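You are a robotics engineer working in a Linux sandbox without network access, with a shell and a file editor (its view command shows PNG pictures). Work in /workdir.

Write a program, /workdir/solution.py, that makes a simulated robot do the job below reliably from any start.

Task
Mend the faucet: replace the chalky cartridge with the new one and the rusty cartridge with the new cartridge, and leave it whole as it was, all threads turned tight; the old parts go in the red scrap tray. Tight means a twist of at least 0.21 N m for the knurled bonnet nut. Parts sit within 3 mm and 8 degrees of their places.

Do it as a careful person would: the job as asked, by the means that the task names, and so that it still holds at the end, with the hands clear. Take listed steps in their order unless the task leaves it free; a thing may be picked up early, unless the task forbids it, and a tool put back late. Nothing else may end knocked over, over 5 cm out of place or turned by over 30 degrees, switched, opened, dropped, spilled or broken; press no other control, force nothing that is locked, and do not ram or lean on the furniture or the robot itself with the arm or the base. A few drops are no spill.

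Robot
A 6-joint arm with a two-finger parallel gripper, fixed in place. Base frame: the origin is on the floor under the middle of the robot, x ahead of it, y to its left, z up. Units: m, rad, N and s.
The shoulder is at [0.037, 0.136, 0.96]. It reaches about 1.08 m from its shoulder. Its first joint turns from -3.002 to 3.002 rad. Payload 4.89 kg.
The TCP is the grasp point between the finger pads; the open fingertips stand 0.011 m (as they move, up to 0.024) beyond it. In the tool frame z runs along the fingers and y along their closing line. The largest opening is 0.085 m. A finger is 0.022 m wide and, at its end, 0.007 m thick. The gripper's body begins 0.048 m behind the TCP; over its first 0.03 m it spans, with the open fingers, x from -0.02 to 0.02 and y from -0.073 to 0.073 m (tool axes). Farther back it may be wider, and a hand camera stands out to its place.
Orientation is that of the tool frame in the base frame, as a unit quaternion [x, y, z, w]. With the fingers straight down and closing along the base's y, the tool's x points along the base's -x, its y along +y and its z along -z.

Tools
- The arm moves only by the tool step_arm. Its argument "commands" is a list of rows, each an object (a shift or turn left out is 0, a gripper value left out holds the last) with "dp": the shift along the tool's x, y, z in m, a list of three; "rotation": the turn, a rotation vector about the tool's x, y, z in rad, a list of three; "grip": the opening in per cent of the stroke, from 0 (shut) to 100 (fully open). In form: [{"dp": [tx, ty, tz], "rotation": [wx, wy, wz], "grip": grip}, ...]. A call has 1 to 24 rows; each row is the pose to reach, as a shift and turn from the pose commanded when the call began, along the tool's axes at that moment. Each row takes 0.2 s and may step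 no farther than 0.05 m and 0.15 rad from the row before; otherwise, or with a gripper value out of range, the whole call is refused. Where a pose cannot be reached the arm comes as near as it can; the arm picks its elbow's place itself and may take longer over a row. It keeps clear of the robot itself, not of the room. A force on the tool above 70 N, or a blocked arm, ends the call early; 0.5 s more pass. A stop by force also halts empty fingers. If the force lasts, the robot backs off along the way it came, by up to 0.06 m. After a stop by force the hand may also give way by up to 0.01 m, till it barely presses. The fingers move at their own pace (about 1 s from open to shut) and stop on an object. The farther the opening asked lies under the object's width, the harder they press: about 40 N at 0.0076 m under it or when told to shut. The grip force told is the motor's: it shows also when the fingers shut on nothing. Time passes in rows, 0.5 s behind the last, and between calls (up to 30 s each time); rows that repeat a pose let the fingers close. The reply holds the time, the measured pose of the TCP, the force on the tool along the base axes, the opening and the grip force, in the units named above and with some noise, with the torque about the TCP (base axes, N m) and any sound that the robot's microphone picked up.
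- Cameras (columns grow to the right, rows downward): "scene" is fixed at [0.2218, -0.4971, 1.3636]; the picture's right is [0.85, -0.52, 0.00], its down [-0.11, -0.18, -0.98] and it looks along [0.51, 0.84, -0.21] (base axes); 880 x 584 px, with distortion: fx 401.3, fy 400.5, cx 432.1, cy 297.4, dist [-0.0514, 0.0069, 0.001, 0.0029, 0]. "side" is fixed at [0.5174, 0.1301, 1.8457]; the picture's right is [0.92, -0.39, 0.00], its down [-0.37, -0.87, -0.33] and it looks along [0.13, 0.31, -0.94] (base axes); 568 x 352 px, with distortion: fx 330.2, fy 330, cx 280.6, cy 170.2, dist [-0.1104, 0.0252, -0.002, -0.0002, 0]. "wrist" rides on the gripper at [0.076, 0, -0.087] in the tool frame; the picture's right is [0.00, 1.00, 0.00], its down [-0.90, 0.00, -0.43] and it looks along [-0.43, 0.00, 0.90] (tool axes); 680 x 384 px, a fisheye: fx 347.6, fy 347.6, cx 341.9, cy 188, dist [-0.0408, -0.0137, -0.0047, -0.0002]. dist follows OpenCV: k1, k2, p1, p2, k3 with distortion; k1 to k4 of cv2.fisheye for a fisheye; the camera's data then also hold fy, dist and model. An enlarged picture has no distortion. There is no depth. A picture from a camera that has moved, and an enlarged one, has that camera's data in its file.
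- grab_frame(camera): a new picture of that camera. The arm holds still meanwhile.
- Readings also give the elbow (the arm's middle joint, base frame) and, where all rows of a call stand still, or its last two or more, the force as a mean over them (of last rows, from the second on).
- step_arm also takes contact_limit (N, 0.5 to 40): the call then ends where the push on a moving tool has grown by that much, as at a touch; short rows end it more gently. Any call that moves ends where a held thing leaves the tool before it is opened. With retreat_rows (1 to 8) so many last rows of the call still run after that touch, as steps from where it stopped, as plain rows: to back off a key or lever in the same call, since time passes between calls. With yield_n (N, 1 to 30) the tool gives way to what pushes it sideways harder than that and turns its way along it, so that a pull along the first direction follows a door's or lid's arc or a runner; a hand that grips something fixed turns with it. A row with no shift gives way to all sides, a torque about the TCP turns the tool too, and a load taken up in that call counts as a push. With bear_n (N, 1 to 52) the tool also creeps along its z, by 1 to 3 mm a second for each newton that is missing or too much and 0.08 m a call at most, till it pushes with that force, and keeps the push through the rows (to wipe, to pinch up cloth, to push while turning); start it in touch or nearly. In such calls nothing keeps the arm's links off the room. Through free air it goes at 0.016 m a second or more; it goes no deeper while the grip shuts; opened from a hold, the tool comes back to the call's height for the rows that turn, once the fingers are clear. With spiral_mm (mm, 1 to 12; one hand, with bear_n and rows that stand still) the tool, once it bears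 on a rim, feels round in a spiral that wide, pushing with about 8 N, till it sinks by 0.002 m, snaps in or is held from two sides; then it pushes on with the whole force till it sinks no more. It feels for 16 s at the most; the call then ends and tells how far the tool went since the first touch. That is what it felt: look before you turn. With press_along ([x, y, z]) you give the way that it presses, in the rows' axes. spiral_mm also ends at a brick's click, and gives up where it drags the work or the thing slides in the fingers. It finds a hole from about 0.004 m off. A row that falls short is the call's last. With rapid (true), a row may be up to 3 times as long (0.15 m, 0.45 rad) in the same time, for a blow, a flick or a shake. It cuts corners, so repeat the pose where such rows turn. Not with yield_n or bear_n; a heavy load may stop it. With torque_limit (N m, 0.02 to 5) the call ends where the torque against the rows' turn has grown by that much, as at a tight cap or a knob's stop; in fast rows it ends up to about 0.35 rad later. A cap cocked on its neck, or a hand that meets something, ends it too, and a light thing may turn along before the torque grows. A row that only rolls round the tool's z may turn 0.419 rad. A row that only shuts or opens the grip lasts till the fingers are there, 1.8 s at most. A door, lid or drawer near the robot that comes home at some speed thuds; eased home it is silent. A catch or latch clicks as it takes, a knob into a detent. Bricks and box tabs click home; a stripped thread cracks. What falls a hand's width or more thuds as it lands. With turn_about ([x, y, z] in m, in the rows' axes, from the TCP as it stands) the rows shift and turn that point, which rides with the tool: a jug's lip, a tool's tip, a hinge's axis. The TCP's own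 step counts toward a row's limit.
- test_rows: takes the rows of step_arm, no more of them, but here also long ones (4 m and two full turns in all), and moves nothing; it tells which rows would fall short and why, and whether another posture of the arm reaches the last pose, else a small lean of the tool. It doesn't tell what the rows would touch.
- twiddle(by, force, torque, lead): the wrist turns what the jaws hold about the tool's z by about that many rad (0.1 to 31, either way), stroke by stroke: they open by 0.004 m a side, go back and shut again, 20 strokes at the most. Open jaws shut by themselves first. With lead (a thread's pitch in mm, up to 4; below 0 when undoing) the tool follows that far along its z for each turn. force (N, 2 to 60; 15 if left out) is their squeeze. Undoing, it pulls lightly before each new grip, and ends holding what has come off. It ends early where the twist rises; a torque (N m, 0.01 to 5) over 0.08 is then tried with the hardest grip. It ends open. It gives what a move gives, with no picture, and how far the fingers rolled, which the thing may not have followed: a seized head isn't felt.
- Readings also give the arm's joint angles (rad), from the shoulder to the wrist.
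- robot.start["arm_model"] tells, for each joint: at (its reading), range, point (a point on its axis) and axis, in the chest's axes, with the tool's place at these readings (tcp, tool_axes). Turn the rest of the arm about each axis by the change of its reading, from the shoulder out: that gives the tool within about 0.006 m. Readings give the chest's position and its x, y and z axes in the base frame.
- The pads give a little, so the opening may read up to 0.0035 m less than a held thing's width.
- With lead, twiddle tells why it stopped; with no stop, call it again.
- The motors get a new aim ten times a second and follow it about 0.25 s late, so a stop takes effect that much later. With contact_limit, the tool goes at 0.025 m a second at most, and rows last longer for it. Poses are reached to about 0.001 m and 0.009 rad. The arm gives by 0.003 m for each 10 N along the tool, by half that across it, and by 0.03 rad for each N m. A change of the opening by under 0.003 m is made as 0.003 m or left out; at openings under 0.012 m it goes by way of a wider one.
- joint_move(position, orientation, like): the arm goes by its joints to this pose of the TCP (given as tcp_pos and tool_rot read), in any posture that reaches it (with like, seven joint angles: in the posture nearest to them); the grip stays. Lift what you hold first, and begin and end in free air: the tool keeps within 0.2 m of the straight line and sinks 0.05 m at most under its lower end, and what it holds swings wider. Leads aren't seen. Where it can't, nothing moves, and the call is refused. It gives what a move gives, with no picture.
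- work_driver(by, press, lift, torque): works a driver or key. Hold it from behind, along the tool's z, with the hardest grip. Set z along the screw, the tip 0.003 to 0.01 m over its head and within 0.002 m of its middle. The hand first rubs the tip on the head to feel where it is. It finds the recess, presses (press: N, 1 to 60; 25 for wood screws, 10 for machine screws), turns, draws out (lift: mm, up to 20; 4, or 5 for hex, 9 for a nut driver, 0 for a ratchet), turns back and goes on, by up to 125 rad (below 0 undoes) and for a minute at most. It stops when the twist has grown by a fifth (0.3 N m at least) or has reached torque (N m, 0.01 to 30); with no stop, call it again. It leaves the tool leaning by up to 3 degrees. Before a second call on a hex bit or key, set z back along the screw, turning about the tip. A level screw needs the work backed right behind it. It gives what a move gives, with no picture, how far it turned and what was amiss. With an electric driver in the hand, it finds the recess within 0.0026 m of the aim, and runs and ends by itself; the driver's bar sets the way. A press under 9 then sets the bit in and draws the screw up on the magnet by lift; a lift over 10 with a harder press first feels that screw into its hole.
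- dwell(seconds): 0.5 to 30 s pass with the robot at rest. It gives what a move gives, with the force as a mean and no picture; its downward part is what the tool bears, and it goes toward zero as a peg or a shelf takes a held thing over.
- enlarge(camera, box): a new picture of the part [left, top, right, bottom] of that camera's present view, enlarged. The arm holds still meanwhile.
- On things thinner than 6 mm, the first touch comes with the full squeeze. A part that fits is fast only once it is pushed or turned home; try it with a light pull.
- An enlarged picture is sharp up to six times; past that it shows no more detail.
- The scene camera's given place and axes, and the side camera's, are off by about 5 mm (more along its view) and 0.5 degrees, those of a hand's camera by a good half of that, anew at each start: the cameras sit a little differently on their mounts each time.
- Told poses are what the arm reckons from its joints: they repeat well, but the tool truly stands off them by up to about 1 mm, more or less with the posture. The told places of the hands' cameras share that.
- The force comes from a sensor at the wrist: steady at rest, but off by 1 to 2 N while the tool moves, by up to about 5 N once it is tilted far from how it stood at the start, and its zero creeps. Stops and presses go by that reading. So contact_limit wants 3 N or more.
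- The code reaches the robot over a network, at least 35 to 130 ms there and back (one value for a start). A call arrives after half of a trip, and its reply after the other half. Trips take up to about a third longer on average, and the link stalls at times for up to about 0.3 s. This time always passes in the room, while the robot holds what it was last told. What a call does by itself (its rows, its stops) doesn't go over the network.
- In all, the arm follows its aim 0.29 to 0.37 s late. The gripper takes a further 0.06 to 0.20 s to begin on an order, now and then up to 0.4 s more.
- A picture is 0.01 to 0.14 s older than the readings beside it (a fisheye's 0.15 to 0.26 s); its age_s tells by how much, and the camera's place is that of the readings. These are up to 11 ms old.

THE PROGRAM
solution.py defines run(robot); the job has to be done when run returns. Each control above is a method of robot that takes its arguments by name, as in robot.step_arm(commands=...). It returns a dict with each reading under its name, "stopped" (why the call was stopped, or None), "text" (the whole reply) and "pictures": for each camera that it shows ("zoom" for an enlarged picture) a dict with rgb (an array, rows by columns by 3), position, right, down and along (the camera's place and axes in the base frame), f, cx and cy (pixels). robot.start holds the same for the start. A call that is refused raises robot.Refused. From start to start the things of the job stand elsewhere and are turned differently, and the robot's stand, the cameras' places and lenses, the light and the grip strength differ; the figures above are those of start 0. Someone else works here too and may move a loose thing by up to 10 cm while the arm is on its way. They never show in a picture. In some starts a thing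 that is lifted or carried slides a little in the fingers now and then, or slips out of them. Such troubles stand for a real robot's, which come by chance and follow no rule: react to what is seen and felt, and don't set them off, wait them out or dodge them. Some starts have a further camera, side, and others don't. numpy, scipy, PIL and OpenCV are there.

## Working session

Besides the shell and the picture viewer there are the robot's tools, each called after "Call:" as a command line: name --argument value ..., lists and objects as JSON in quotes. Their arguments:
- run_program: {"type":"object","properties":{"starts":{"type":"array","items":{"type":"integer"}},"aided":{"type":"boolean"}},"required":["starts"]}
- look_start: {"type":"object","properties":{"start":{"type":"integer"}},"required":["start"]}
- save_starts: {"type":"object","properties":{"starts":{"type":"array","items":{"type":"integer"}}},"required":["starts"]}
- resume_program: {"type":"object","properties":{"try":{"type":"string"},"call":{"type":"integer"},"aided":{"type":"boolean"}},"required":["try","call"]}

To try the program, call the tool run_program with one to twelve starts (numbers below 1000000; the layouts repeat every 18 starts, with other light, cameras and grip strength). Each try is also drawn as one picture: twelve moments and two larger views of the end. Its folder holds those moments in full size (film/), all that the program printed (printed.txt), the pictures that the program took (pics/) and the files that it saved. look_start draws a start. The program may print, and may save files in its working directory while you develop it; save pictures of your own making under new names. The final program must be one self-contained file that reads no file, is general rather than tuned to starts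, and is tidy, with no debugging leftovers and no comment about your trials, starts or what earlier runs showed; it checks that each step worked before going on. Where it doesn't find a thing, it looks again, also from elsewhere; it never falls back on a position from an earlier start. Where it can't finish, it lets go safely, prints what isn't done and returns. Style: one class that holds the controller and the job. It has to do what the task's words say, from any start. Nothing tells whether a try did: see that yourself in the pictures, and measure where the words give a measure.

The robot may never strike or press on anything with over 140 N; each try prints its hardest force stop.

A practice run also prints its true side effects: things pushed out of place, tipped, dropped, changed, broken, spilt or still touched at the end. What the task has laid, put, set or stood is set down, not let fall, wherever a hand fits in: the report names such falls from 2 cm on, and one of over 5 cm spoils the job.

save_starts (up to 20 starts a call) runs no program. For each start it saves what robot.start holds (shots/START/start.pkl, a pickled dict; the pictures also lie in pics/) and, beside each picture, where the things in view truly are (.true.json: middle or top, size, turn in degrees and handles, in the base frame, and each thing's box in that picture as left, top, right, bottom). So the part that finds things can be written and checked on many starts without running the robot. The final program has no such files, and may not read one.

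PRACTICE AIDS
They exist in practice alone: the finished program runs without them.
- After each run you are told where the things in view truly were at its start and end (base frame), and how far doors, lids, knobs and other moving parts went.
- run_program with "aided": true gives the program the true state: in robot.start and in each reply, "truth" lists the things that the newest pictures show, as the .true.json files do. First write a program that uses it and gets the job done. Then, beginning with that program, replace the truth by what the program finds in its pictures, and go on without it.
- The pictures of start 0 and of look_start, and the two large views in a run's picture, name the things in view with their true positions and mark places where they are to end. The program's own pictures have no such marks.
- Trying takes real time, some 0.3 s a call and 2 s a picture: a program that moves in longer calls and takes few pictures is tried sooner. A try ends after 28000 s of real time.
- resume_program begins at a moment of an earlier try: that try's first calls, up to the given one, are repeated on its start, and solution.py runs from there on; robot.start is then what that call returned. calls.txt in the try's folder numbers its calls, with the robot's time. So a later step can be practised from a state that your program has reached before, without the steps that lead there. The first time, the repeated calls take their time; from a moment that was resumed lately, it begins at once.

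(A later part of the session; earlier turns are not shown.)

View /workdir/pics/m_wrist0.png

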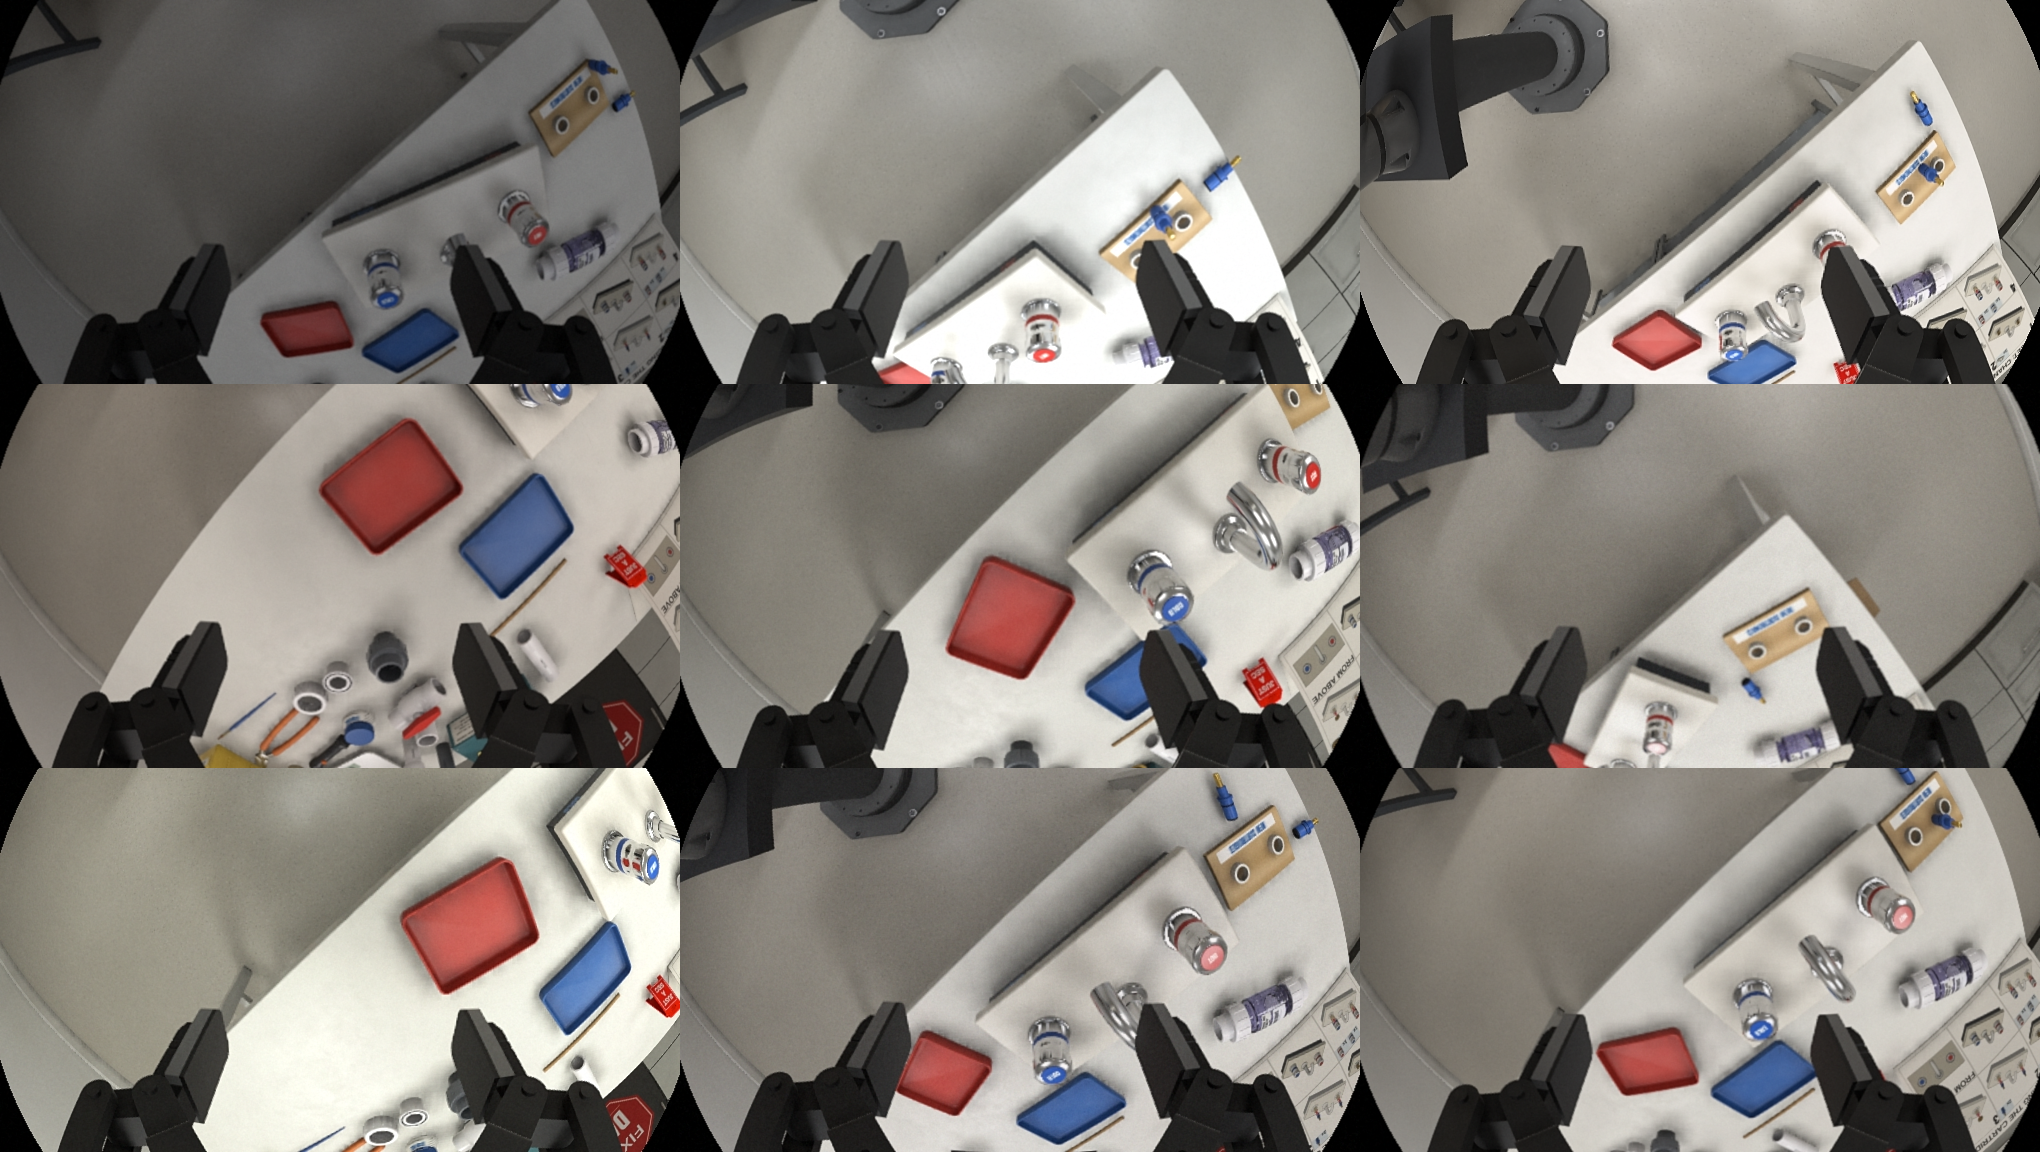

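View /workdir/pics/m_side1.png

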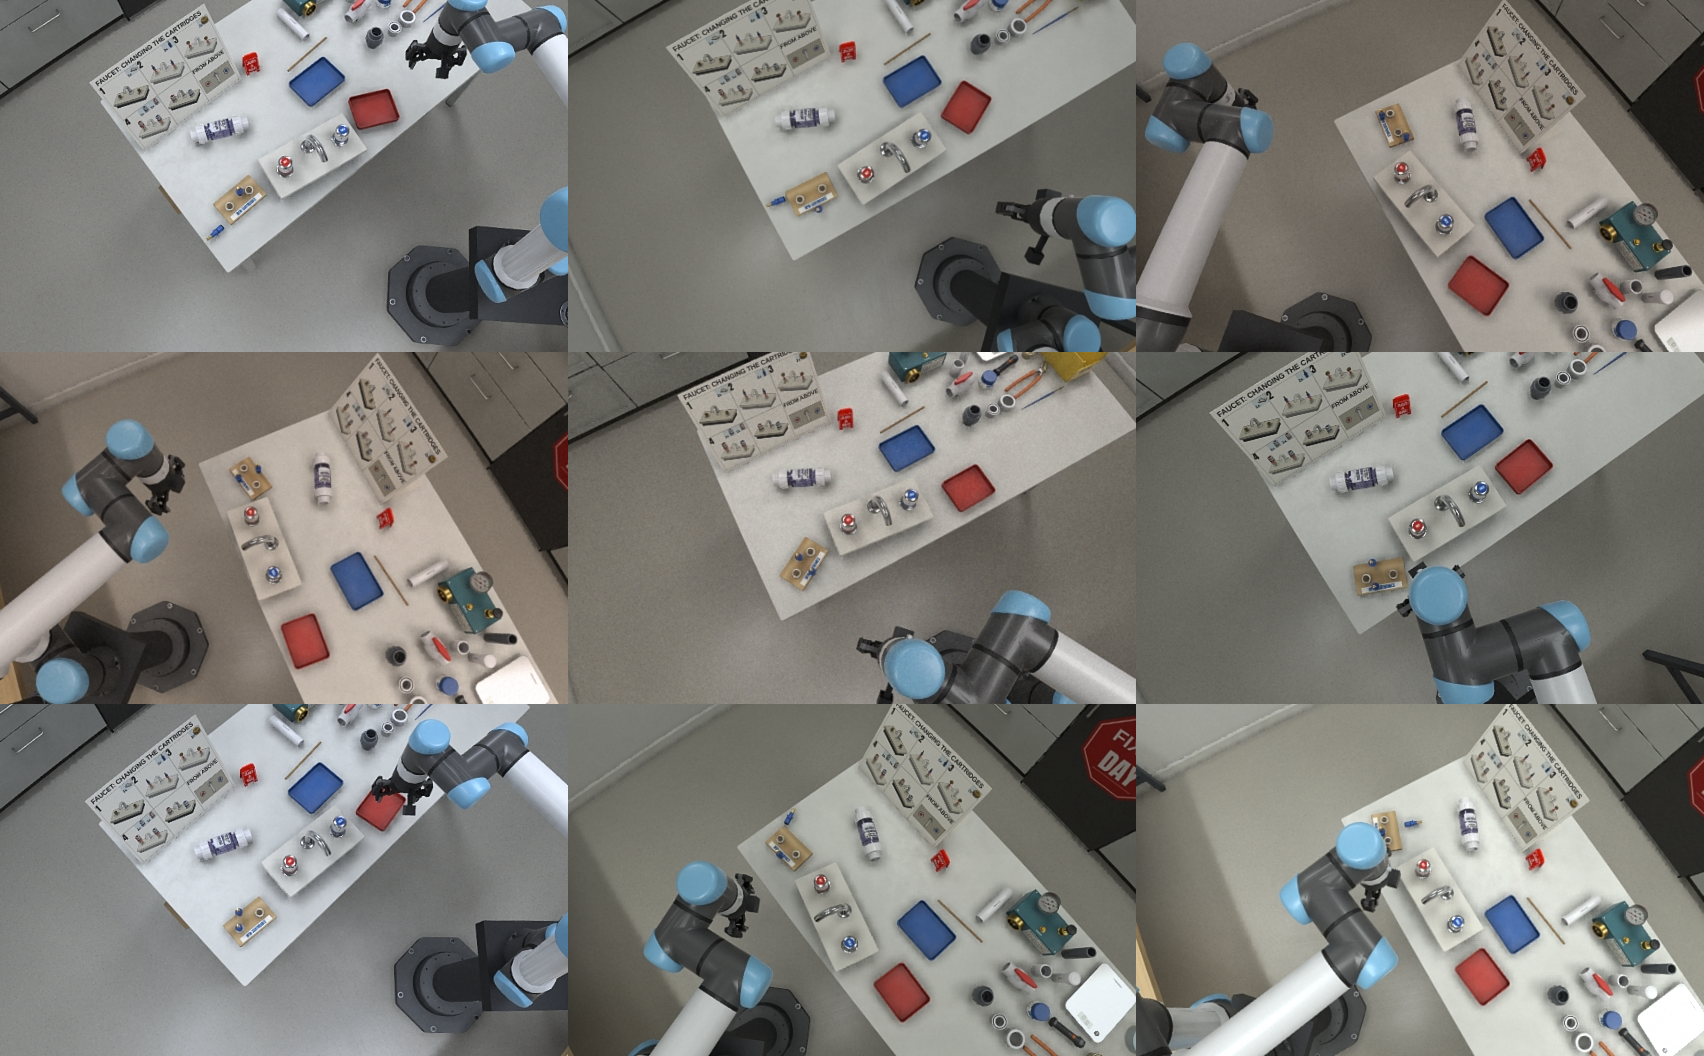

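```bash
mkdir -p /workdir/dev; cd /workdir; cat > dev/base.py <<'EOF'
import numpy as np, cv2, json
from scipy.spatial.transform import Rotation as Rot
from PIL import Image

def down(yaw, pitch=0.0):
    """tool down; the hand camera is on the side -(cos yaw, sin yaw) and looks toward (cos yaw, sin yaw)."""
    R0 = np.array([[-1,0,0],[0,1,0],[0,0,-1.0]])
    return Rot.from_euler('z',yaw).as_matrix() @ Rot.from_euler('y',-pitch).as_matrix() @ R0

class B:
    def __init__(s, robot):
        s.r = robot; s.last = robot.start; s.truth={}
        s.p = np.array(s.last['tcp_pos']); s.R = Rot.from_quat(s.last['tool_rot']).as_matrix()
        s.note(s.last)
    def note(s, o):
        s.last = o
        return o
    def meas(s):
        return np.array(s.last['tcp_pos']), Rot.from_quat(s.last['tool_rot']).as_matrix()
    def move(s, p=None, R=None, grip=None, step=0.045, rstep=0.14, hold=0, resync=False, **kw):
        if resync: s.p, s.R = s.meas()
        p = s.p if p is None else np.array(p, float); R = s.R if R is None else R
        rv = Rot.from_matrix(s.R.T@R).as_rotvec()
        n = max(1,int(np.ceil(max(np.linalg.norm(p-s.p)/step, np.linalg.norm(rv)/rstep))))
        p0,R0=s.p.copy(),s.R.copy()
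        poses=[(p0+(p-p0)*i/n, R0@Rot.from_rotvec(rv*i/n).as_matrix()) for i in range(1,n+1)]
        poses+= [poses[-1]]*hold
        while poses:
            ch,poses=poses[:24],poses[24:]
            rows=[]
            for q,Q in ch:
                row={'dp':(s.R.T@(q-s.p)).tolist(),'rotation':Rot.from_matrix(s.R.T@Q).as_rotvec().tolist()}
                if grip is not None: row['grip']=grip
                rows.append(row)
            o=s.note(s.r.step_arm(commands=rows,**kw))
            if o['stopped'] or 'bear_n' in kw or 'yield_n' in kw:
                s.p,s.R=s.meas(); return o
            s.p,s.R=ch[-1]
        return o
    def grip(s,w):
        return s.move(grip=float(np.clip(w/0.085*100,0,100)))
    def pic(s,name,cam='wrist',box=None):
        o = s.r.grab_frame(camera=cam) if box is None else s.r.enlarge(camera=cam,box=box)
        p = o['pictures'][cam if box is None else 'zoom']
        Image.fromarray(p['rgb']).save(name+'.png')
        import pickle; pickle.dump(o,open(name+'.pkl','wb'))
        return o
    def show(s,tag=''):
        print(tag, s.last['text'].replace('\n',' | '))
EOF
cat dev/base.py > solution.py; cat >> solution.py <<'EOF'

def run(robot):
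    b=B(robot)
    print(robot.start.keys())
    print(robot.start['truth'])
    o=b.pic('poster','scene',[115,250,265,355])
    print(o.keys(), {k:v for k,v in o['pictures']['zoom'].items() if k!='rgb'}, o['pictures']['zoom']['rgb'].shape)
    print(o['text'])
    b.pic('card2','scene',[420,410,550,470])
    b.pic('fauc','scene',[150,340,300,440])
    yaw=np.radians(43)
    b.move([0.5,0.4,1.1],down(yaw)); b.show()
    print(b.last.keys(), b.last.get('pictures',{}).keys())
    b.pic('w1')
    b.move([0.56,0.55,1.1],down(yaw,np.radians(40))); b.show()
    b.pic('w2')
    o=b.pic('w2z','wrist',[220,60,460,240])
    print(o.keys(), {k:v for k,v in o['pictures']['zoom'].items() if k!='rgb'}, o['pictures']['zoom']['rgb'].shape)
    b.move([0.575,0.422,1.0],down(yaw)); b.show()
    b.move([0.575,0.422,0.94],down(yaw)); b.show()
    b.pic('w3')
    b.pic('w3z','wrist',[270,100,410,240])
    b.move([0.449,0.571,0.96],down(yaw)); b.show()
    b.move([0.449,0.571,0.87],down(yaw)); b.show()
    b.pic('w4')
    b.pic('w4z','wrist',[270,100,410,240])
    b.move([0.394,0.665,0.87],down(np.radians(-42))); b.show()
    b.move([0.394,0.665,0.81],down(np.radians(-42))); b.show()
    b.pic('w5')
    o=b.pic('w5z','wrist',[260,120,420,260])
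    print(o['truth'])
EOF
```

```text
(no output)
```

Call:
run_program --starts '[1]' --aided true

```text
start 1: the program ran to its end; ended at 18 s after 20 calls; force stops 0; side effects: none; picture: runs/003_start1/film.png
truly, at the start (base frame, m): demonstration faucet middle [0.645, 0.348, 0.849], turned -47.0 degrees; new cartridge middle [0.394, 0.665, 0.772], turned 48.0 degrees; new cartridge middle [0.449, 0.571, 0.804], turned -147.0 degrees; hot handle middle [0.575, 0.422, 0.86], turned -47.0 degrees; cold handle middle [0.715, 0.274, 0.86], turned -47.0 degrees; scrap top [0.865, 0.172, 0.764], turned -52.0 degrees; plywood cartridge holder middle [0.492, 0.585, 0.772], turned -41.0 degrees
truly, at the end (base frame, m): demonstration faucet middle [0.645, 0.348, 0.849], turned -47.0 degrees; new cartridge middle [0.394, 0.665, 0.772], turned 48.0 degrees; new cartridge middle [0.449, 0.571, 0.804], turned -147.0 degrees; hot handle middle [0.575, 0.422, 0.86], turned -47.0 degrees; cold handle middle [0.715, 0.274, 0.86], turned -47.0 degrees; scrap top [0.865, 0.172, 0.764], turned -52.0 degrees; plywood cartridge holder middle [0.492, 0.585, 0.772], turned -41.0 degrees; inlet tailpiece middle [0.695, 0.727, 0.791], turned 21.0 degrees; inlet union nut middle [0.702, 0.71, 0.791], turned -159.0 degrees; kit box left lid wing middle [0.532, 0.712, 0.521], turned to 0.0 degrees (shut 90.0, open 0.0); clear check valve middle [0.724, 0.653, 0.791], turned 21.0 degrees; outlet union nut middle [0.746, 0.596, 0.791], turned 21.0 degrees; outlet tailpiece middle [0.752, 0.579, 0.791], turned -159.0 degrees; kit box lid flap middle [0.54, 0.846, 0.521], turned to -0.0 degrees (shut 90.0, open 0.0); kit box lid middle [0.605, 0.781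, 0.521], turned to -0.0 degrees (shut 90.0, open 0.0); kit box right lid wing middle [0.673, 0.854, 0.521], turned to 0.0 degrees (shut 90.0, open 0.0)
truly, parts that move: kit box left lid wing turns from 90 (shut) to 0 (open) degrees: 0 at the start, 0 to 0 on the way, 0 at the end; kit box lid flap turns from 90 (shut) to 0 (open) degrees: -0 at the start, -0 to -0 on the way, -0 at the end; kit box lid turns from 90 (shut) to 0 (open) degrees: -0 at the start, -0 to -0 on the way, -0 at the end; kit box right lid wing turns from 90 (shut) to 0 (open) degrees: 0 at the start, 0 to 0 on the way, 0 at the end
 [0.645, 0.348, 0.849], 'size': [0.32, 0.15, 0.178], 'yaw': -47.0, 'tilt': 0, 'foot_top_z': [0.76, 0.938]}, {'name': 'new cartridge', 'centre': [0.394, 0.665, 0.772], 'size': [0.023, 0.023, 0.064], 'yaw': 48.0, 'tilt': 85, 'foot_top_z': [0.755, 0.788]}, {'name': 'new cartridge', 'centre': [0.449, 0.571, 0.804], 'size': [0.023, 0.023, 0.064], 'yaw': -147.0, 'tilt': 0, 'foot_top_z': [0.772, 0.836]}, {'name': 'hot handle', 'centre': [0.575, 0.422, 0.86], 'size': [0.044, 0.044, 0.071], 'yaw': -47.0, 'tilt': 0, 'foot_top_z': [0.824, 0.895]}, {'name': 'cold handle', 'centre': [0.715, 0.274, 0.86], 'size': [0.044, 0.044, 0.071], 'yaw': -47.0, 'tilt': 0, 'foot_top_z': [0.824, 0.895]}, {'name': 'scrap', 'top': [0.865, 0.172, 0.764], 'size': [0.144, 0.114], 'yaw': -52.0}, {'name': 'plywood cartridge holder', 'centre': [0.492, 0.585, 0.772], 'size': [0.15, 0.09, 0.024], 'yaw': -41.0, 'tilt': 0, 'foot_top_z': [0.76, 0.784]}, {'name': 'inlet tailpiece', 'centre': [0.695, 0.727, 0.791], 'size': [0.049, 0.049, 0.032], 'yaw': 21.0, 'tilt': 90, 'foot_top_z': [0.766, 0.815]}, {'name': 'inlet union nut', 'centre': [0.702, 0.71, 0.791], 'size': [0.061, 0.061, 0.029], 'yaw': -159.0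, 'tilt': 90, 'foot_top_z': [0.76, 0.821]}, {'name': 'kit box left lid wing', 'centre': [0.532, 0.712, 0.521], 'handles': [[0.514, 0.711, 0.521]], 'moves': 'turns', 'axis': [-0.71, 0.71, 0.0], 'pivot': [0.547, 0.723, 0.521], 'now': 0.0, 'shut_open': [90.0, 0.0]}, {'name': 'clear check valve', 'centre': [0.724, 0.653, 0.791], 'size': [0.061, 0.061, 0.192], 'yaw': 21.0, 'tilt': 90, 'foot_top_z': [0.76, 0.821]}, {'name': 'outlet union nut', 'centre': [0.746, 0.596, 0.791], 'size': [0.061, 0.061, 0.029], 'yaw': 21.0, 'tilt': 90, 'foot_top_z': [0.76, 0.821]}, {'name': 'outlet tailpiece', 'centre': [0.752, 0.579, 0.791], 'size': [0.049, 0.049, 0.032], 'yaw': -159.0, 'tilt': 90, 'foot_top_z': [0.766, 0.815]}, {'name': 'kit box lid flap', 'centre': [0.54, 0.846, 0.521], 'handles': [[0.531, 0.854, 0.521]], 'moves': 'turns', 'axis': [0.71, 0.71, 0.0], 'pivot': [0.554, 0.832, 0.521], 'now': -0.0, 'shut_open': [90.0, 0.0]}, {'name': 'kit box lid', 'centre': [0.605, 0.781, 0.521], 'moves': 'turns', 'axis': [0.71, 0.71, 0.0], 'pivot': [0.655, 0.731, 0.521], 'now': -0.0, 'shut_open': [90.0, 0.0]}, {'name': 'kit box right lid wing', 'centre': [0.673, 0.854, 0.521], 'handles': [[0.675, 0.872, 0.521]], 'moves': 'turns', 'axis': [0.71, -0.71, 0.0], 'pivot': [0.662, 0.839, 0.521], 'now': 0.0, 'shut_open': [90.0, 0.0]}]
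```

```bash
cd /workdir/runs/003_start1; ls . pics; cat calls.txt | cut -c1-200; sed -n 3,40p printed.txt | cut -c1-700
```

```text
.:
calls.txt
card2.pkl
card2.png
fauc.pkl
fauc.png
film
film.png
pics
poster.pkl
poster.png
printed.txt
solution.py
w1.pkl
w1.png
w2.pkl
w2.png
w2z.pkl
w2z.png
w3.pkl
w3.png
w3z.pkl
w3z.png
w4.pkl
w4.png
w4z.pkl
w4z.png
w5.pkl
w5.png
w5z.pkl
w5z.png

pics:
000_scene.json
000_scene.png
000_side.json
000_side.png
000_wrist.json
000_wrist.png
001_zoom.json
001_zoom.png
002_zoom.json
002_zoom.png
003_zoom.json
003_zoom.png
005_wrist.json
005_wrist.png
008_wrist.json
008_wrist.png
009_zoom.json
009_zoom.png
012_wrist.json
012_wrist.png
013_zoom.json
013_zoom.png
017_wrist.json
017_wrist.png
018_zoom.json
018_zoom.png
022_wrist.json
022_wrist.png
023_zoom.json
023_zoom.png
1 0.1 s enlarge
2 0.5 s enlarge
3 0.9 s enlarge
4 3.2 s step_arm
5 3.3 s grab_frame
6 5.2 s step_arm
7 5.3 s grab_frame
8 5.6 s enlarge
9 7.7 s step_arm
10 8.8 s step_arm
11 9.0 s grab_frame
12 9.3 s enlarge
13 11.5 s step_arm
14 12.6 s step_arm
15 12.8 s grab_frame
16 13.1 s enlarge
17 16.3 s step_arm
18 17.5 s step_arm
19 17.6 s grab_frame
20 17.9 s enlarge
dict_keys(['stopped', 'text', '5.37 times; it has an f, cx and cy of its own', 'truth', 'pictures']) {'position': array([ 0.0527, -0.6483,  1.523 ]), 'right': array([ 0.5392, -0.8422,  0.    ]), 'down': array([-0.3237, -0.2073, -0.9232]), 'along': array([ 0.7775,  0.4978, -0.3844]), 'f': 2615.1, 'cx': 1769.1, 'cy': 263.3, 'age_s': 0.072} (580, 880, 3)
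5.37 times; it has an f, cx and cy of its own
 time_s: 3.2 | tcp_pos: [0.4999, 0.4002, 1.0998] | tool_rot: [-0.365, 0.931, -0.001, -0.002] | wrist_force: [-0.1, 0.2, -0.7] | torque: [-0.03, -0.01, 0.0] | gripper_width: 0.0851 | grasp_force: 0.1 | joint angles: [0.511, 0.213, 0.0, 1.443, 1.653, 1.571, -0.236] | elbow: [0.1349, 0.0501, 1.3751] | joints allow a turn about the tool's z of: [3.142, -2.793] | chest position: [0.0001, -0.0001, 0.9598] | chest axes: [[1.0, -0.0001, -0.0001], [0.0001, 1.0, 0.0], [0.0001, 0.0, 1.0]]
dict_keys(['stopped', 'text', 'time_s', 'tcp_pos', 'tool_rot', 'wrist_force', 'torque', 'gripper_width', 'grasp_force', 'joint angles', 'elbow', "joints allow a turn about the tool's z of", 'chest position', 'chest axes', 'truth', 'pictures']) dict_keys([])
 time_s: 5.2 | tcp_pos: [0.5597, 0.5493, 1.1001] | tool_rot: [-0.345, 0.875, 0.124, 0.316] | wrist_force: [-0.4, -1.3, 1.0] | torque: [0.11, 0.03, 0.05] | gripper_width: 0.0851 | grasp_force: 0.1 | joint angles: [0.625, 0.312, 0.0, 1.628, 2.63, 1.492, -0.098] | elbow: [0.162, 0.082, 1.364] | joints allow a turn about the tool's z of: [3.142, -2.967] | chest position: [0.0, -0.0001, 0.9598] | chest axes: [[1.0, 0.0, 0.0], [0.0, 1.0, 0.0], [0.0, 0.0, 1.0]]
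dict_keys(['stopped', 'text', '2.55 times; it has an f, cx and cy of its own', 'truth', 'pictures']) {'position': array([0.476 , 0.4714, 1.1186]), 'right': array([-0.6816,  0.7317, -0.0008]), 'down': array([0.3044, 0.2845, 0.9091]), 'along': array([ 0.6654,  0.6193, -0.4167]), 'f': 887.0, 'cx': 345.8, 'cy': 451.2, 'age_s': 0.256} (680, 680, 3)
 time_s: 7.7 | tcp_pos: [0.5749, 0.4216, 1.0003] | tool_rot: [-0.367, 0.93, 0.001, 0.002] | wrist_force: [0.4, 0.3, 0.0] | torque: [-0.04, 0.06, 0.0] | gripper_width: 0.0851 | grasp_force: 0.0 | joint angles: [0.483, 0.421, 0.0, 1.424, 1.848, 1.569, -0.269] | elbow: [0.2101, 0.0867, 1.3481] | joints allow a turn about the tool's z of: [3.316, -2.793] | chest position: [0.0001, -0.0001, 0.9598] | chest axes: [[1.0, -0.0001, -0.0001], [0.0001, 1.0, 0.0], [0.0001, 0.0, 1.0]]
 time_s: 8.8 | tcp_pos: [0.5753, 0.4217, 0.9401] | tool_rot: [-0.366, 0.93, 0.0, 0.001] | wrist_force: [0.6, -0.1, -0.1] | torque: [0.01, 0.08, 0.0] | gripper_width: 0.0851 | grasp_force: 0.1 | joint angles: [0.483, 0.469, 0.0, 1.513, 1.986, 1.571, -0.267] | elbow: [0.227, 0.096, 1.3389] | joints allow a turn about the tool's z of: [3.316, -2.793] | chest position: [0.0, -0.0001, 0.9598] | chest axes: [[1.0, 0.0, 0.0], [0.0, 1.0, 0.0], [0.0, 0.0, 1.0]]
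 time_s: 11.5 | tcp_pos: [0.449, 0.5709, 0.9598] | tool_rot: [-0.367, 0.93, -0.001, 0.002] | wrist_force: [0.3, -0.4, -0.4] | torque: [0.06, 0.04, -0.01] | gripper_width: 0.0851 | grasp_force: 0.1 | joint angles: [0.778, 0.51, 0.0, 1.398, 1.911, 1.574, 0.028] | elbow: [0.2031, 0.15, 1.3309] | joints allow a turn about the tool's z of: [2.967, -2.967] | chest position: [0.0, -0.0001, 0.9598] | chest axes: [[1.0, 0.0001, 0.0], [-0.0001, 1.0, 0.0], [0.0, 0.0, 1.0]]
 time_s: 12.6 | tcp_pos: [0.4493, 0.5711, 0.8697] | tool_rot: [-0.367, 0.93, 0.0, 0.001] | wrist_force: [0.3, 0.0, 0.0] | torque: [0.0, 0.04, 0.01] | gripper_width: 0.0851 | grasp_force: 0.0 | joint angles: [0.778, 0.6, 0.0, 1.503, 2.105, 1.573, 0.026] | elbow: [0.226, 0.1728, 1.311] | joints allow a turn about the tool's z of: [2.967, -2.967] | chest position: [0.0, -0.0001, 0.9598] | chest axes: [[1.0, 0.0, 0.0], [0.0, 1.0, 0.0], [0.0, 0.0, 1.0]]
 time_s: 16.3 | tcp_pos: [0.3943, 0.6649, 0.8694] | tool_rot: [0.359, 0.933, -0.002, 0.002] | wrist_force: [0.0, -0.2, -0.2] | torque: [0.03, 0.0, -0.01] | gripper_width: 0.0851 | grasp_force: 0.1 | joint angles: [0.925, 0.716, 0.0, 1.3, 2.014, 1.576, 1.66] | elbow: [0.222, 0.2272, 1.2809] | joints allow a turn about the tool's z of: [1.396, -4.712] | chest position: [0.0, -0.0001, 0.9598] | chest axes: [[1.0, 0.0, 0.0], [0.0, 1.0, 0.0], [0.0, 0.0, 1.0]]
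 time_s: 17.5 | tcp_pos: [0.3943, 0.6651, 0.81] | tool_rot: [0.358, 0.934, -0.002, 0.002] | wrist_force: [0.2, -0.3, 0.0] | torque: [0.04, 0.04, 0.01] | gripper_width: 0.0851 | grasp_force: 0.1 | joint angles: [0.925, 0.787, 0.0, 1.344, 2.128, 1.576, 1.658] | elbow: [0.2348, 0.245, 1.2599] | joints allow a turn about the tool's z of: [1.396, -4.712] | chest position: [0.0, -0.0001, 0.9598] | chest axes: [[1.0, 0.0, 0.0], [0.0, 1.0, 0.0], [0.0, 0.0, 1.0]]
[{'name': 'demonstration faucet', 'centre': [0.645, 0.348, 0.849], 'size': [0.32, 0.15, 0.178], 'yaw': -47.0, 'tilt': 0, 'foot_top_z': [0.76, 0.938]}, {'name': 'new cartridge', 'centre': [0.394, 0.665, 0.772], 'size': [0.023, 0.023, 0.064], 'yaw': 48.0, 'tilt': 85, 'foot_top_z': [0.755, 0.788]}, {'name': 'new cartridge', 'centre': [0.449, 0.571, 0.804], 'size': [0.023, 0.023, 0.064], 'yaw': -147.0, 'tilt': 0, 'foot_top_z': [0.772, 0.836]}, {'name': 'hot handle', 'centre': [0.575, 0.422, 0.86], 'size': [0.044, 0.044, 0.071], 'yaw': -47.0, 'tilt': 0, 'foot_top_z': [0.824, 0.895]}, {'name': 'cold handle', 'centre': [0.715, 0.274, 0.86], 'size': [0.044, 0.044, 0.071], 'yaw': -47.0, 'tilt': 0, 'f
```

View /workdir/runs/003_start1/poster.png

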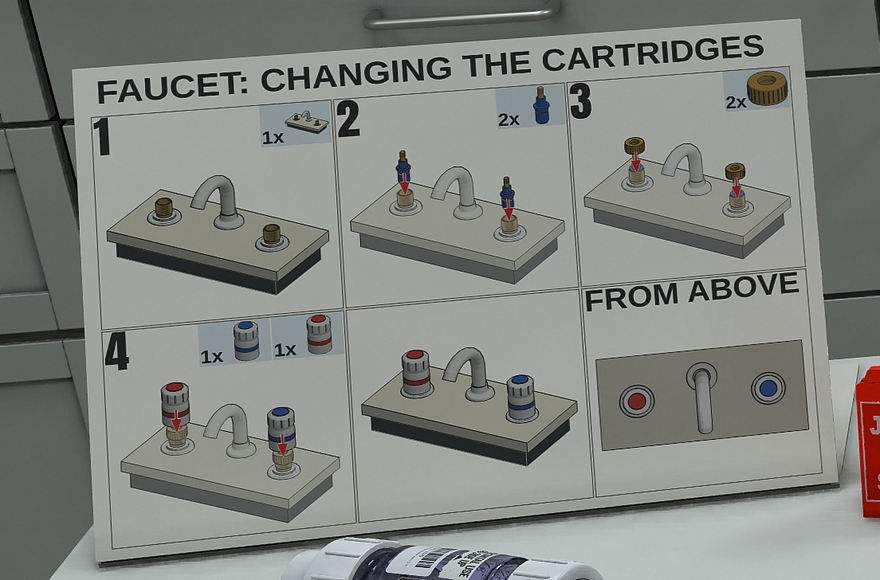

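View /workdir/runs/003_start1/w2z.png

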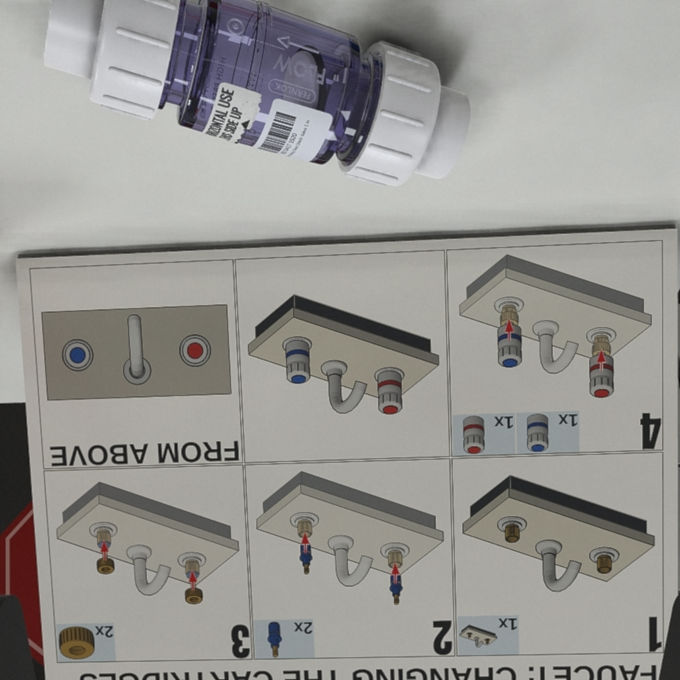

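```bash
cd /workdir; cat > dev/mont.py <<'EOF'
import sys
from PIL import Image, ImageDraw
import os
def mont(out, files, cols=3, w=600):
    ims=[Image.open(f).convert('RGB') for f in files]
    ims=[im.resize((w,int(im.height*w/im.width)),Image.LANCZOS) for im in ims]
    rows=[ims[i:i+cols] for i in range(0,len(ims),cols)]
    H=sum(max(i.height for i in r) for r in rows)
    M=Image.new('RGB',(w*min(cols,len(ims)),H)); y=0;k=0
    for r in rows:
        for j,im in enumerate(r):
            M.paste(im,(j*w,y)); ImageDraw.Draw(M).text((j*w+3,y+3),'/'.join(files[k].split('/')[-2:]),fill=(0,255,0)); k+=1
        y+=max(i.height for i in r)
    M.save(out)
if __name__=='__main__':
    mont(sys.argv[1], sys.argv[4:], int(sys.argv[2]), int(sys.argv[3]))
EOF
cd runs/003_start1; python3 ../../dev/mont.py ../../pics/m.png 3 640 w3.png w4.png w5.png w3z.png w4z.png w5z.png
```

```text
(no output)
```

View /workdir/pics/m.png

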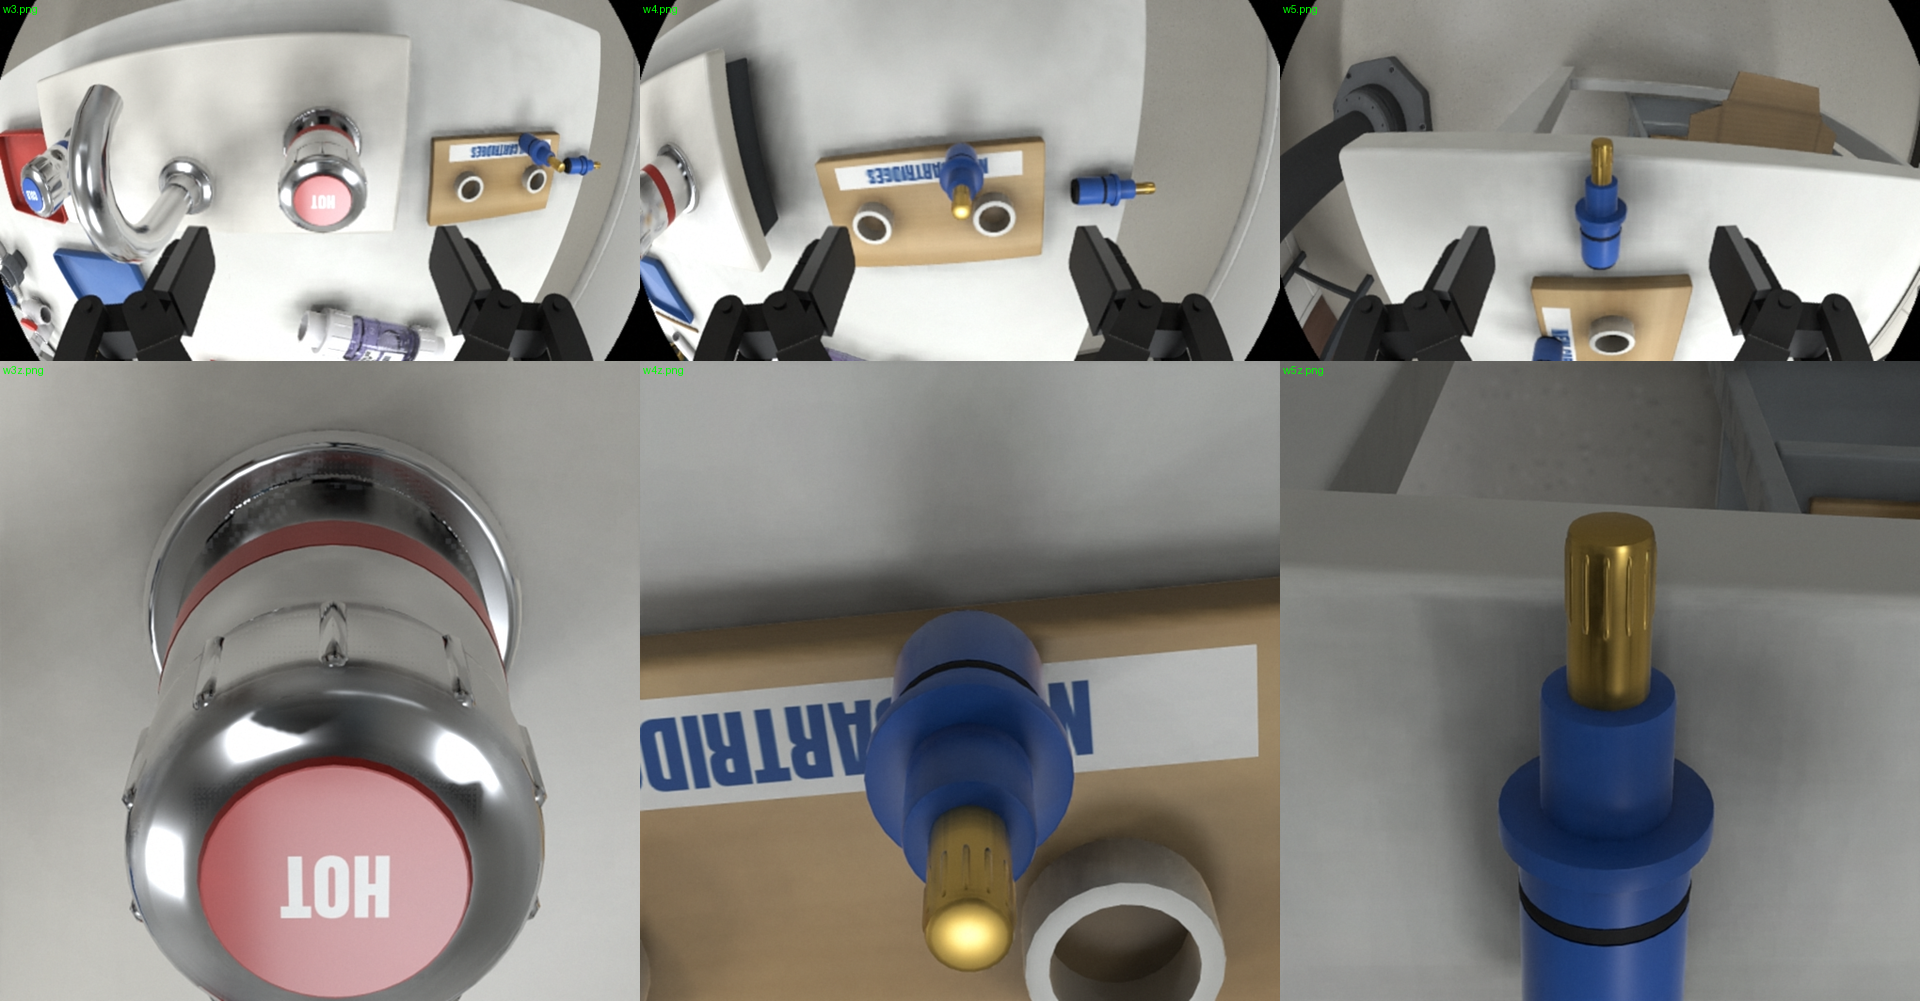

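```bash
cd /workdir; cat >> dev/base.py <<'EOF'
    def brief(s,tag=''):
        o=s.last
        extra={k:v for k,v in o.items() if k not in('stopped','text','time_s','tcp_pos','tool_rot','wrist_force','torque','gripper_width','grasp_force','joint angles','elbow',"joints allow a turn about the tool's z of",'chest position','chest axes','truth','pictures')}
        print(tag,o.get('time_s'),'p',o.get('tcp_pos'),'F',o.get('wrist_force'),'T',o.get('torque'),'w',o.get('gripper_width'),o.get('grasp_force'),'q6',o.get('joint angles',[0])[-1],o['stopped'],extra or '')
    def tr(s,o,keys=('cartridge','nut','handle')):
        for t in o.get('truth',[]):
            if any(k in t['name'] for k in keys) and 'union' not in t['name']: print('    ',t)
EOF
cat dev/base.py > solution.py; cat >> solution.py <<'EOF'

def run(robot):
    b=B(robot)
    yaw=np.radians(43)
    u=np.array([np.cos(yaw),np.sin(yaw),0]); v=np.array([np.sin(yaw),-np.cos(yaw),0])
    for name,H,sg in (('hot',np.array([0.575,0.422,0]),1),('cold',np.array([0.715,0.274,0]),-1)):
        Z=lambda z: np.array([0,0,z])
        b.move(H+Z(1.0),down(yaw),grip=75)
        b.move(H+Z(0.876)); b.brief('at')
        b.grip(0.03); b.brief('grip')
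        for i in range(1,16):
            b.move(H+Z(0.876+0.002*i)); b.brief('pull')
        b.move(H+Z(0.96)); b.brief('up')
        o=b.pic(name+'_held'); b.tr(o)
        P=H-0.045*u+sg*0.04*v
        b.move(H+Z(0.96)+0.10*u)
        b.move(H+Z(0.84)+0.13*u)
        b.move(H+Z(0.80)+0.13*u,contact_limit=5); b.brief('down')
        b.grip(0.065)
        b.move(H+Z(0.96)+0.13*u)
        b.move(H+Z(0.90))
        o=b.pic(name+'_top'); b.tr(o)
        b.pic(name+'_topz','wrist',[270,100,410,240])
        b.move(H+Z(0.90)-0.02*u,down(yaw,np.radians(35)))
        b.move(H+Z(0.885)-0.02*u,down(yaw,np.radians(35)))
        o=b.pic(name+'_side'); b.tr(o)
        b.pic(name+'_sidez','wrist',[260,20,420,180])
        b.move(H+Z(1.0),down(yaw))
EOF
```

```text
(no output)
```

Call:
run_program --starts '[1]' --aided true

```text
start 1: the program ran to its end; ended at 75 s after 66 calls; force stops 0; side effects: none; picture: runs/004_start1/film.png
truly, at the start (base frame, m): demonstration faucet middle [0.645, 0.348, 0.849], turned -47.0 degrees; new cartridge middle [0.394, 0.665, 0.772], turned 48.0 degrees; new cartridge middle [0.449, 0.571, 0.804], turned -147.0 degrees; hot handle middle [0.575, 0.422, 0.86], turned -47.0 degrees; cold handle middle [0.715, 0.274, 0.86], turned -47.0 degrees; scrap top [0.865, 0.172, 0.764], turned -52.0 degrees; plywood cartridge holder middle [0.492, 0.585, 0.772], turned -41.0 degrees
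truly, at the end (base frame, m): demonstration faucet middle [0.645, 0.348, 0.849], turned -47.0 degrees; new cartridge middle [0.394, 0.665, 0.772], turned 48.0 degrees; new cartridge middle [0.449, 0.571, 0.804], turned -147.0 degrees; knurled bonnet nut middle [0.575, 0.422, 0.853], turned -47.0 degrees; hot handle middle [0.671, 0.51, 0.795], turned -47.0 degrees; knurled bonnet nut middle [0.715, 0.274, 0.853], turned -47.0 degrees; cold handle middle [0.81, 0.363, 0.795], turned -47.0 degrees; chalky cartridge middle [0.576, 0.423, 0.856], turned -47.0 degrees; rusty cartridge middle [0.716, 0.274, 0.856], turned -47.0 degrees; scrap top [0.865, 0.172, 0.764], turned -52.0 degrees; red scrap tray middle [0.865, 0.172, 0.772], turned -52.0 degrees; blue parts tray middle [0.947, 0.347, 0.77], turned -43.0 degrees; outlet tailpiece middle [0.752, 0.579, 0.791], turned -159.0 degrees; outlet union nut middle [0.746, 0.596, 0.791], turned 21.0 degrees; clear check valve middle [0.724, 0.653, 0.791], turned 21.0 degrees; wooden dowel middle [1.061, 0.389, 0.764], turned -39.0 degrees
truly, parts that move: desk sign back leaf turns from -20 (shut) to 0 (open) degrees: 0 at the start, 0 to 0 on the way, 0 at the end
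ked; the commanded pose now lies on the row's line, as far along as the tool got"}
     {'name': 'new cartridge', 'centre': [0.394, 0.665, 0.772], 'size': [0.023, 0.023, 0.064], 'yaw': 48.0, 'tilt': 85, 'foot_top_z': [0.755, 0.788]}
     {'name': 'new cartridge', 'centre': [0.449, 0.571, 0.804], 'size': [0.023, 0.023, 0.064], 'yaw': -147.0, 'tilt': 0, 'foot_top_z': [0.772, 0.836]}
     {'name': 'hot handle', 'centre': [0.671, 0.51, 0.795], 'size': [0.044, 0.044, 0.071], 'yaw': -47.0, 'tilt': 0, 'foot_top_z': [0.76, 0.831]}
     {'name': 'knurled bonnet nut', 'centre': [0.715, 0.274, 0.853], 'size': [0.033, 0.033, 0.017], 'yaw': -47.0, 'tilt': 0, 'foot_top_z': [0.845, 0.862]}
     {'name': 'cold handle', 'centre': [0.81, 0.363, 0.795], 'size': [0.044, 0.044, 0.071], 'yaw': -47.0, 'tilt': 0, 'foot_top_z': [0.76, 0.831]}
     {'name': 'chalky cartridge', 'centre': [0.576, 0.423, 0.856], 'size': [0.023, 0.023, 0.064], 'yaw': -47.0, 'tilt': 0, 'foot_top_z': [0.824, 0.888]}
     {'name': 'rusty cartridge', 'centre': [0.716, 0.274, 0.856], 'size': [0.023, 0.023, 0.064], 'yaw': -47.0, 'tilt': 0, 'foot_top_z': [0.824, 0.888]}
     {'name': 'plywood cartridge holder', 'centre': [0.492, 0.585, 0.772], 'size': [0.15, 0.09, 0.024], 'yaw': -41.0, 'tilt': 0, 'foot_top_z': [0.76, 0.784]}
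     {'name': 'new cartridge', 'centre': [0.394, 0.665, 0.772], 'size': [0.023, 0.023, 0.064], 'yaw': 48.0, 'tilt': 85, 'foot_top_z': [0.755, 0.788]}
     {'name': 'new cartridge', 'centre': [0.449, 0.571, 0.804], 'size': [0.023, 0.023, 0.064], 'yaw': -147.0, 'tilt': 0, 'foot_top_z': [0.772, 0.836]}
     {'name': 'knurled bonnet nut', 'centre': [0.575, 0.422, 0.853], 'size': [0.033, 0.033, 0.017], 'yaw': -47.0, 'tilt': 0, 'foot_top_z': [0.845, 0.862]}
     {'name': 'hot handle', 'centre': [0.671, 0.51, 0.795], 'size': [0.044, 0.044, 0.071], 'yaw': -47.0, 'tilt': 0, 'foot_top_z': [0.76, 0.831]}
     {'name': 'knurled bonnet nut', 'centre': [0.715, 0.274, 0.853], 'size': [0.033, 0.033, 0.017], 'yaw': -47.0, 'tilt': 0, 'foot_top_z': [0.845, 0.862]}
     {'name': 'cold handle', 'centre': [0.81, 0.363, 0.795], 'size': [0.044, 0.044, 0.071], 'yaw': -47.0, 'tilt': 0, 'foot_top_z': [0.76, 0.831]}
     {'name': 'chalky cartridge', 'centre': [0.576, 0.423, 0.856], 'size': [0.023, 0.023, 0.064], 'yaw': -47.0, 'tilt': 0, 'foot_top_z': [0.824, 0.888]}
     {'name': 'rusty cartridge', 'centre': [0.716, 0.274, 0.856], 'size': [0.023, 0.023, 0.064], 'yaw': -47.0, 'tilt': 0, 'foot_top_z': [0.824, 0.888]}
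```

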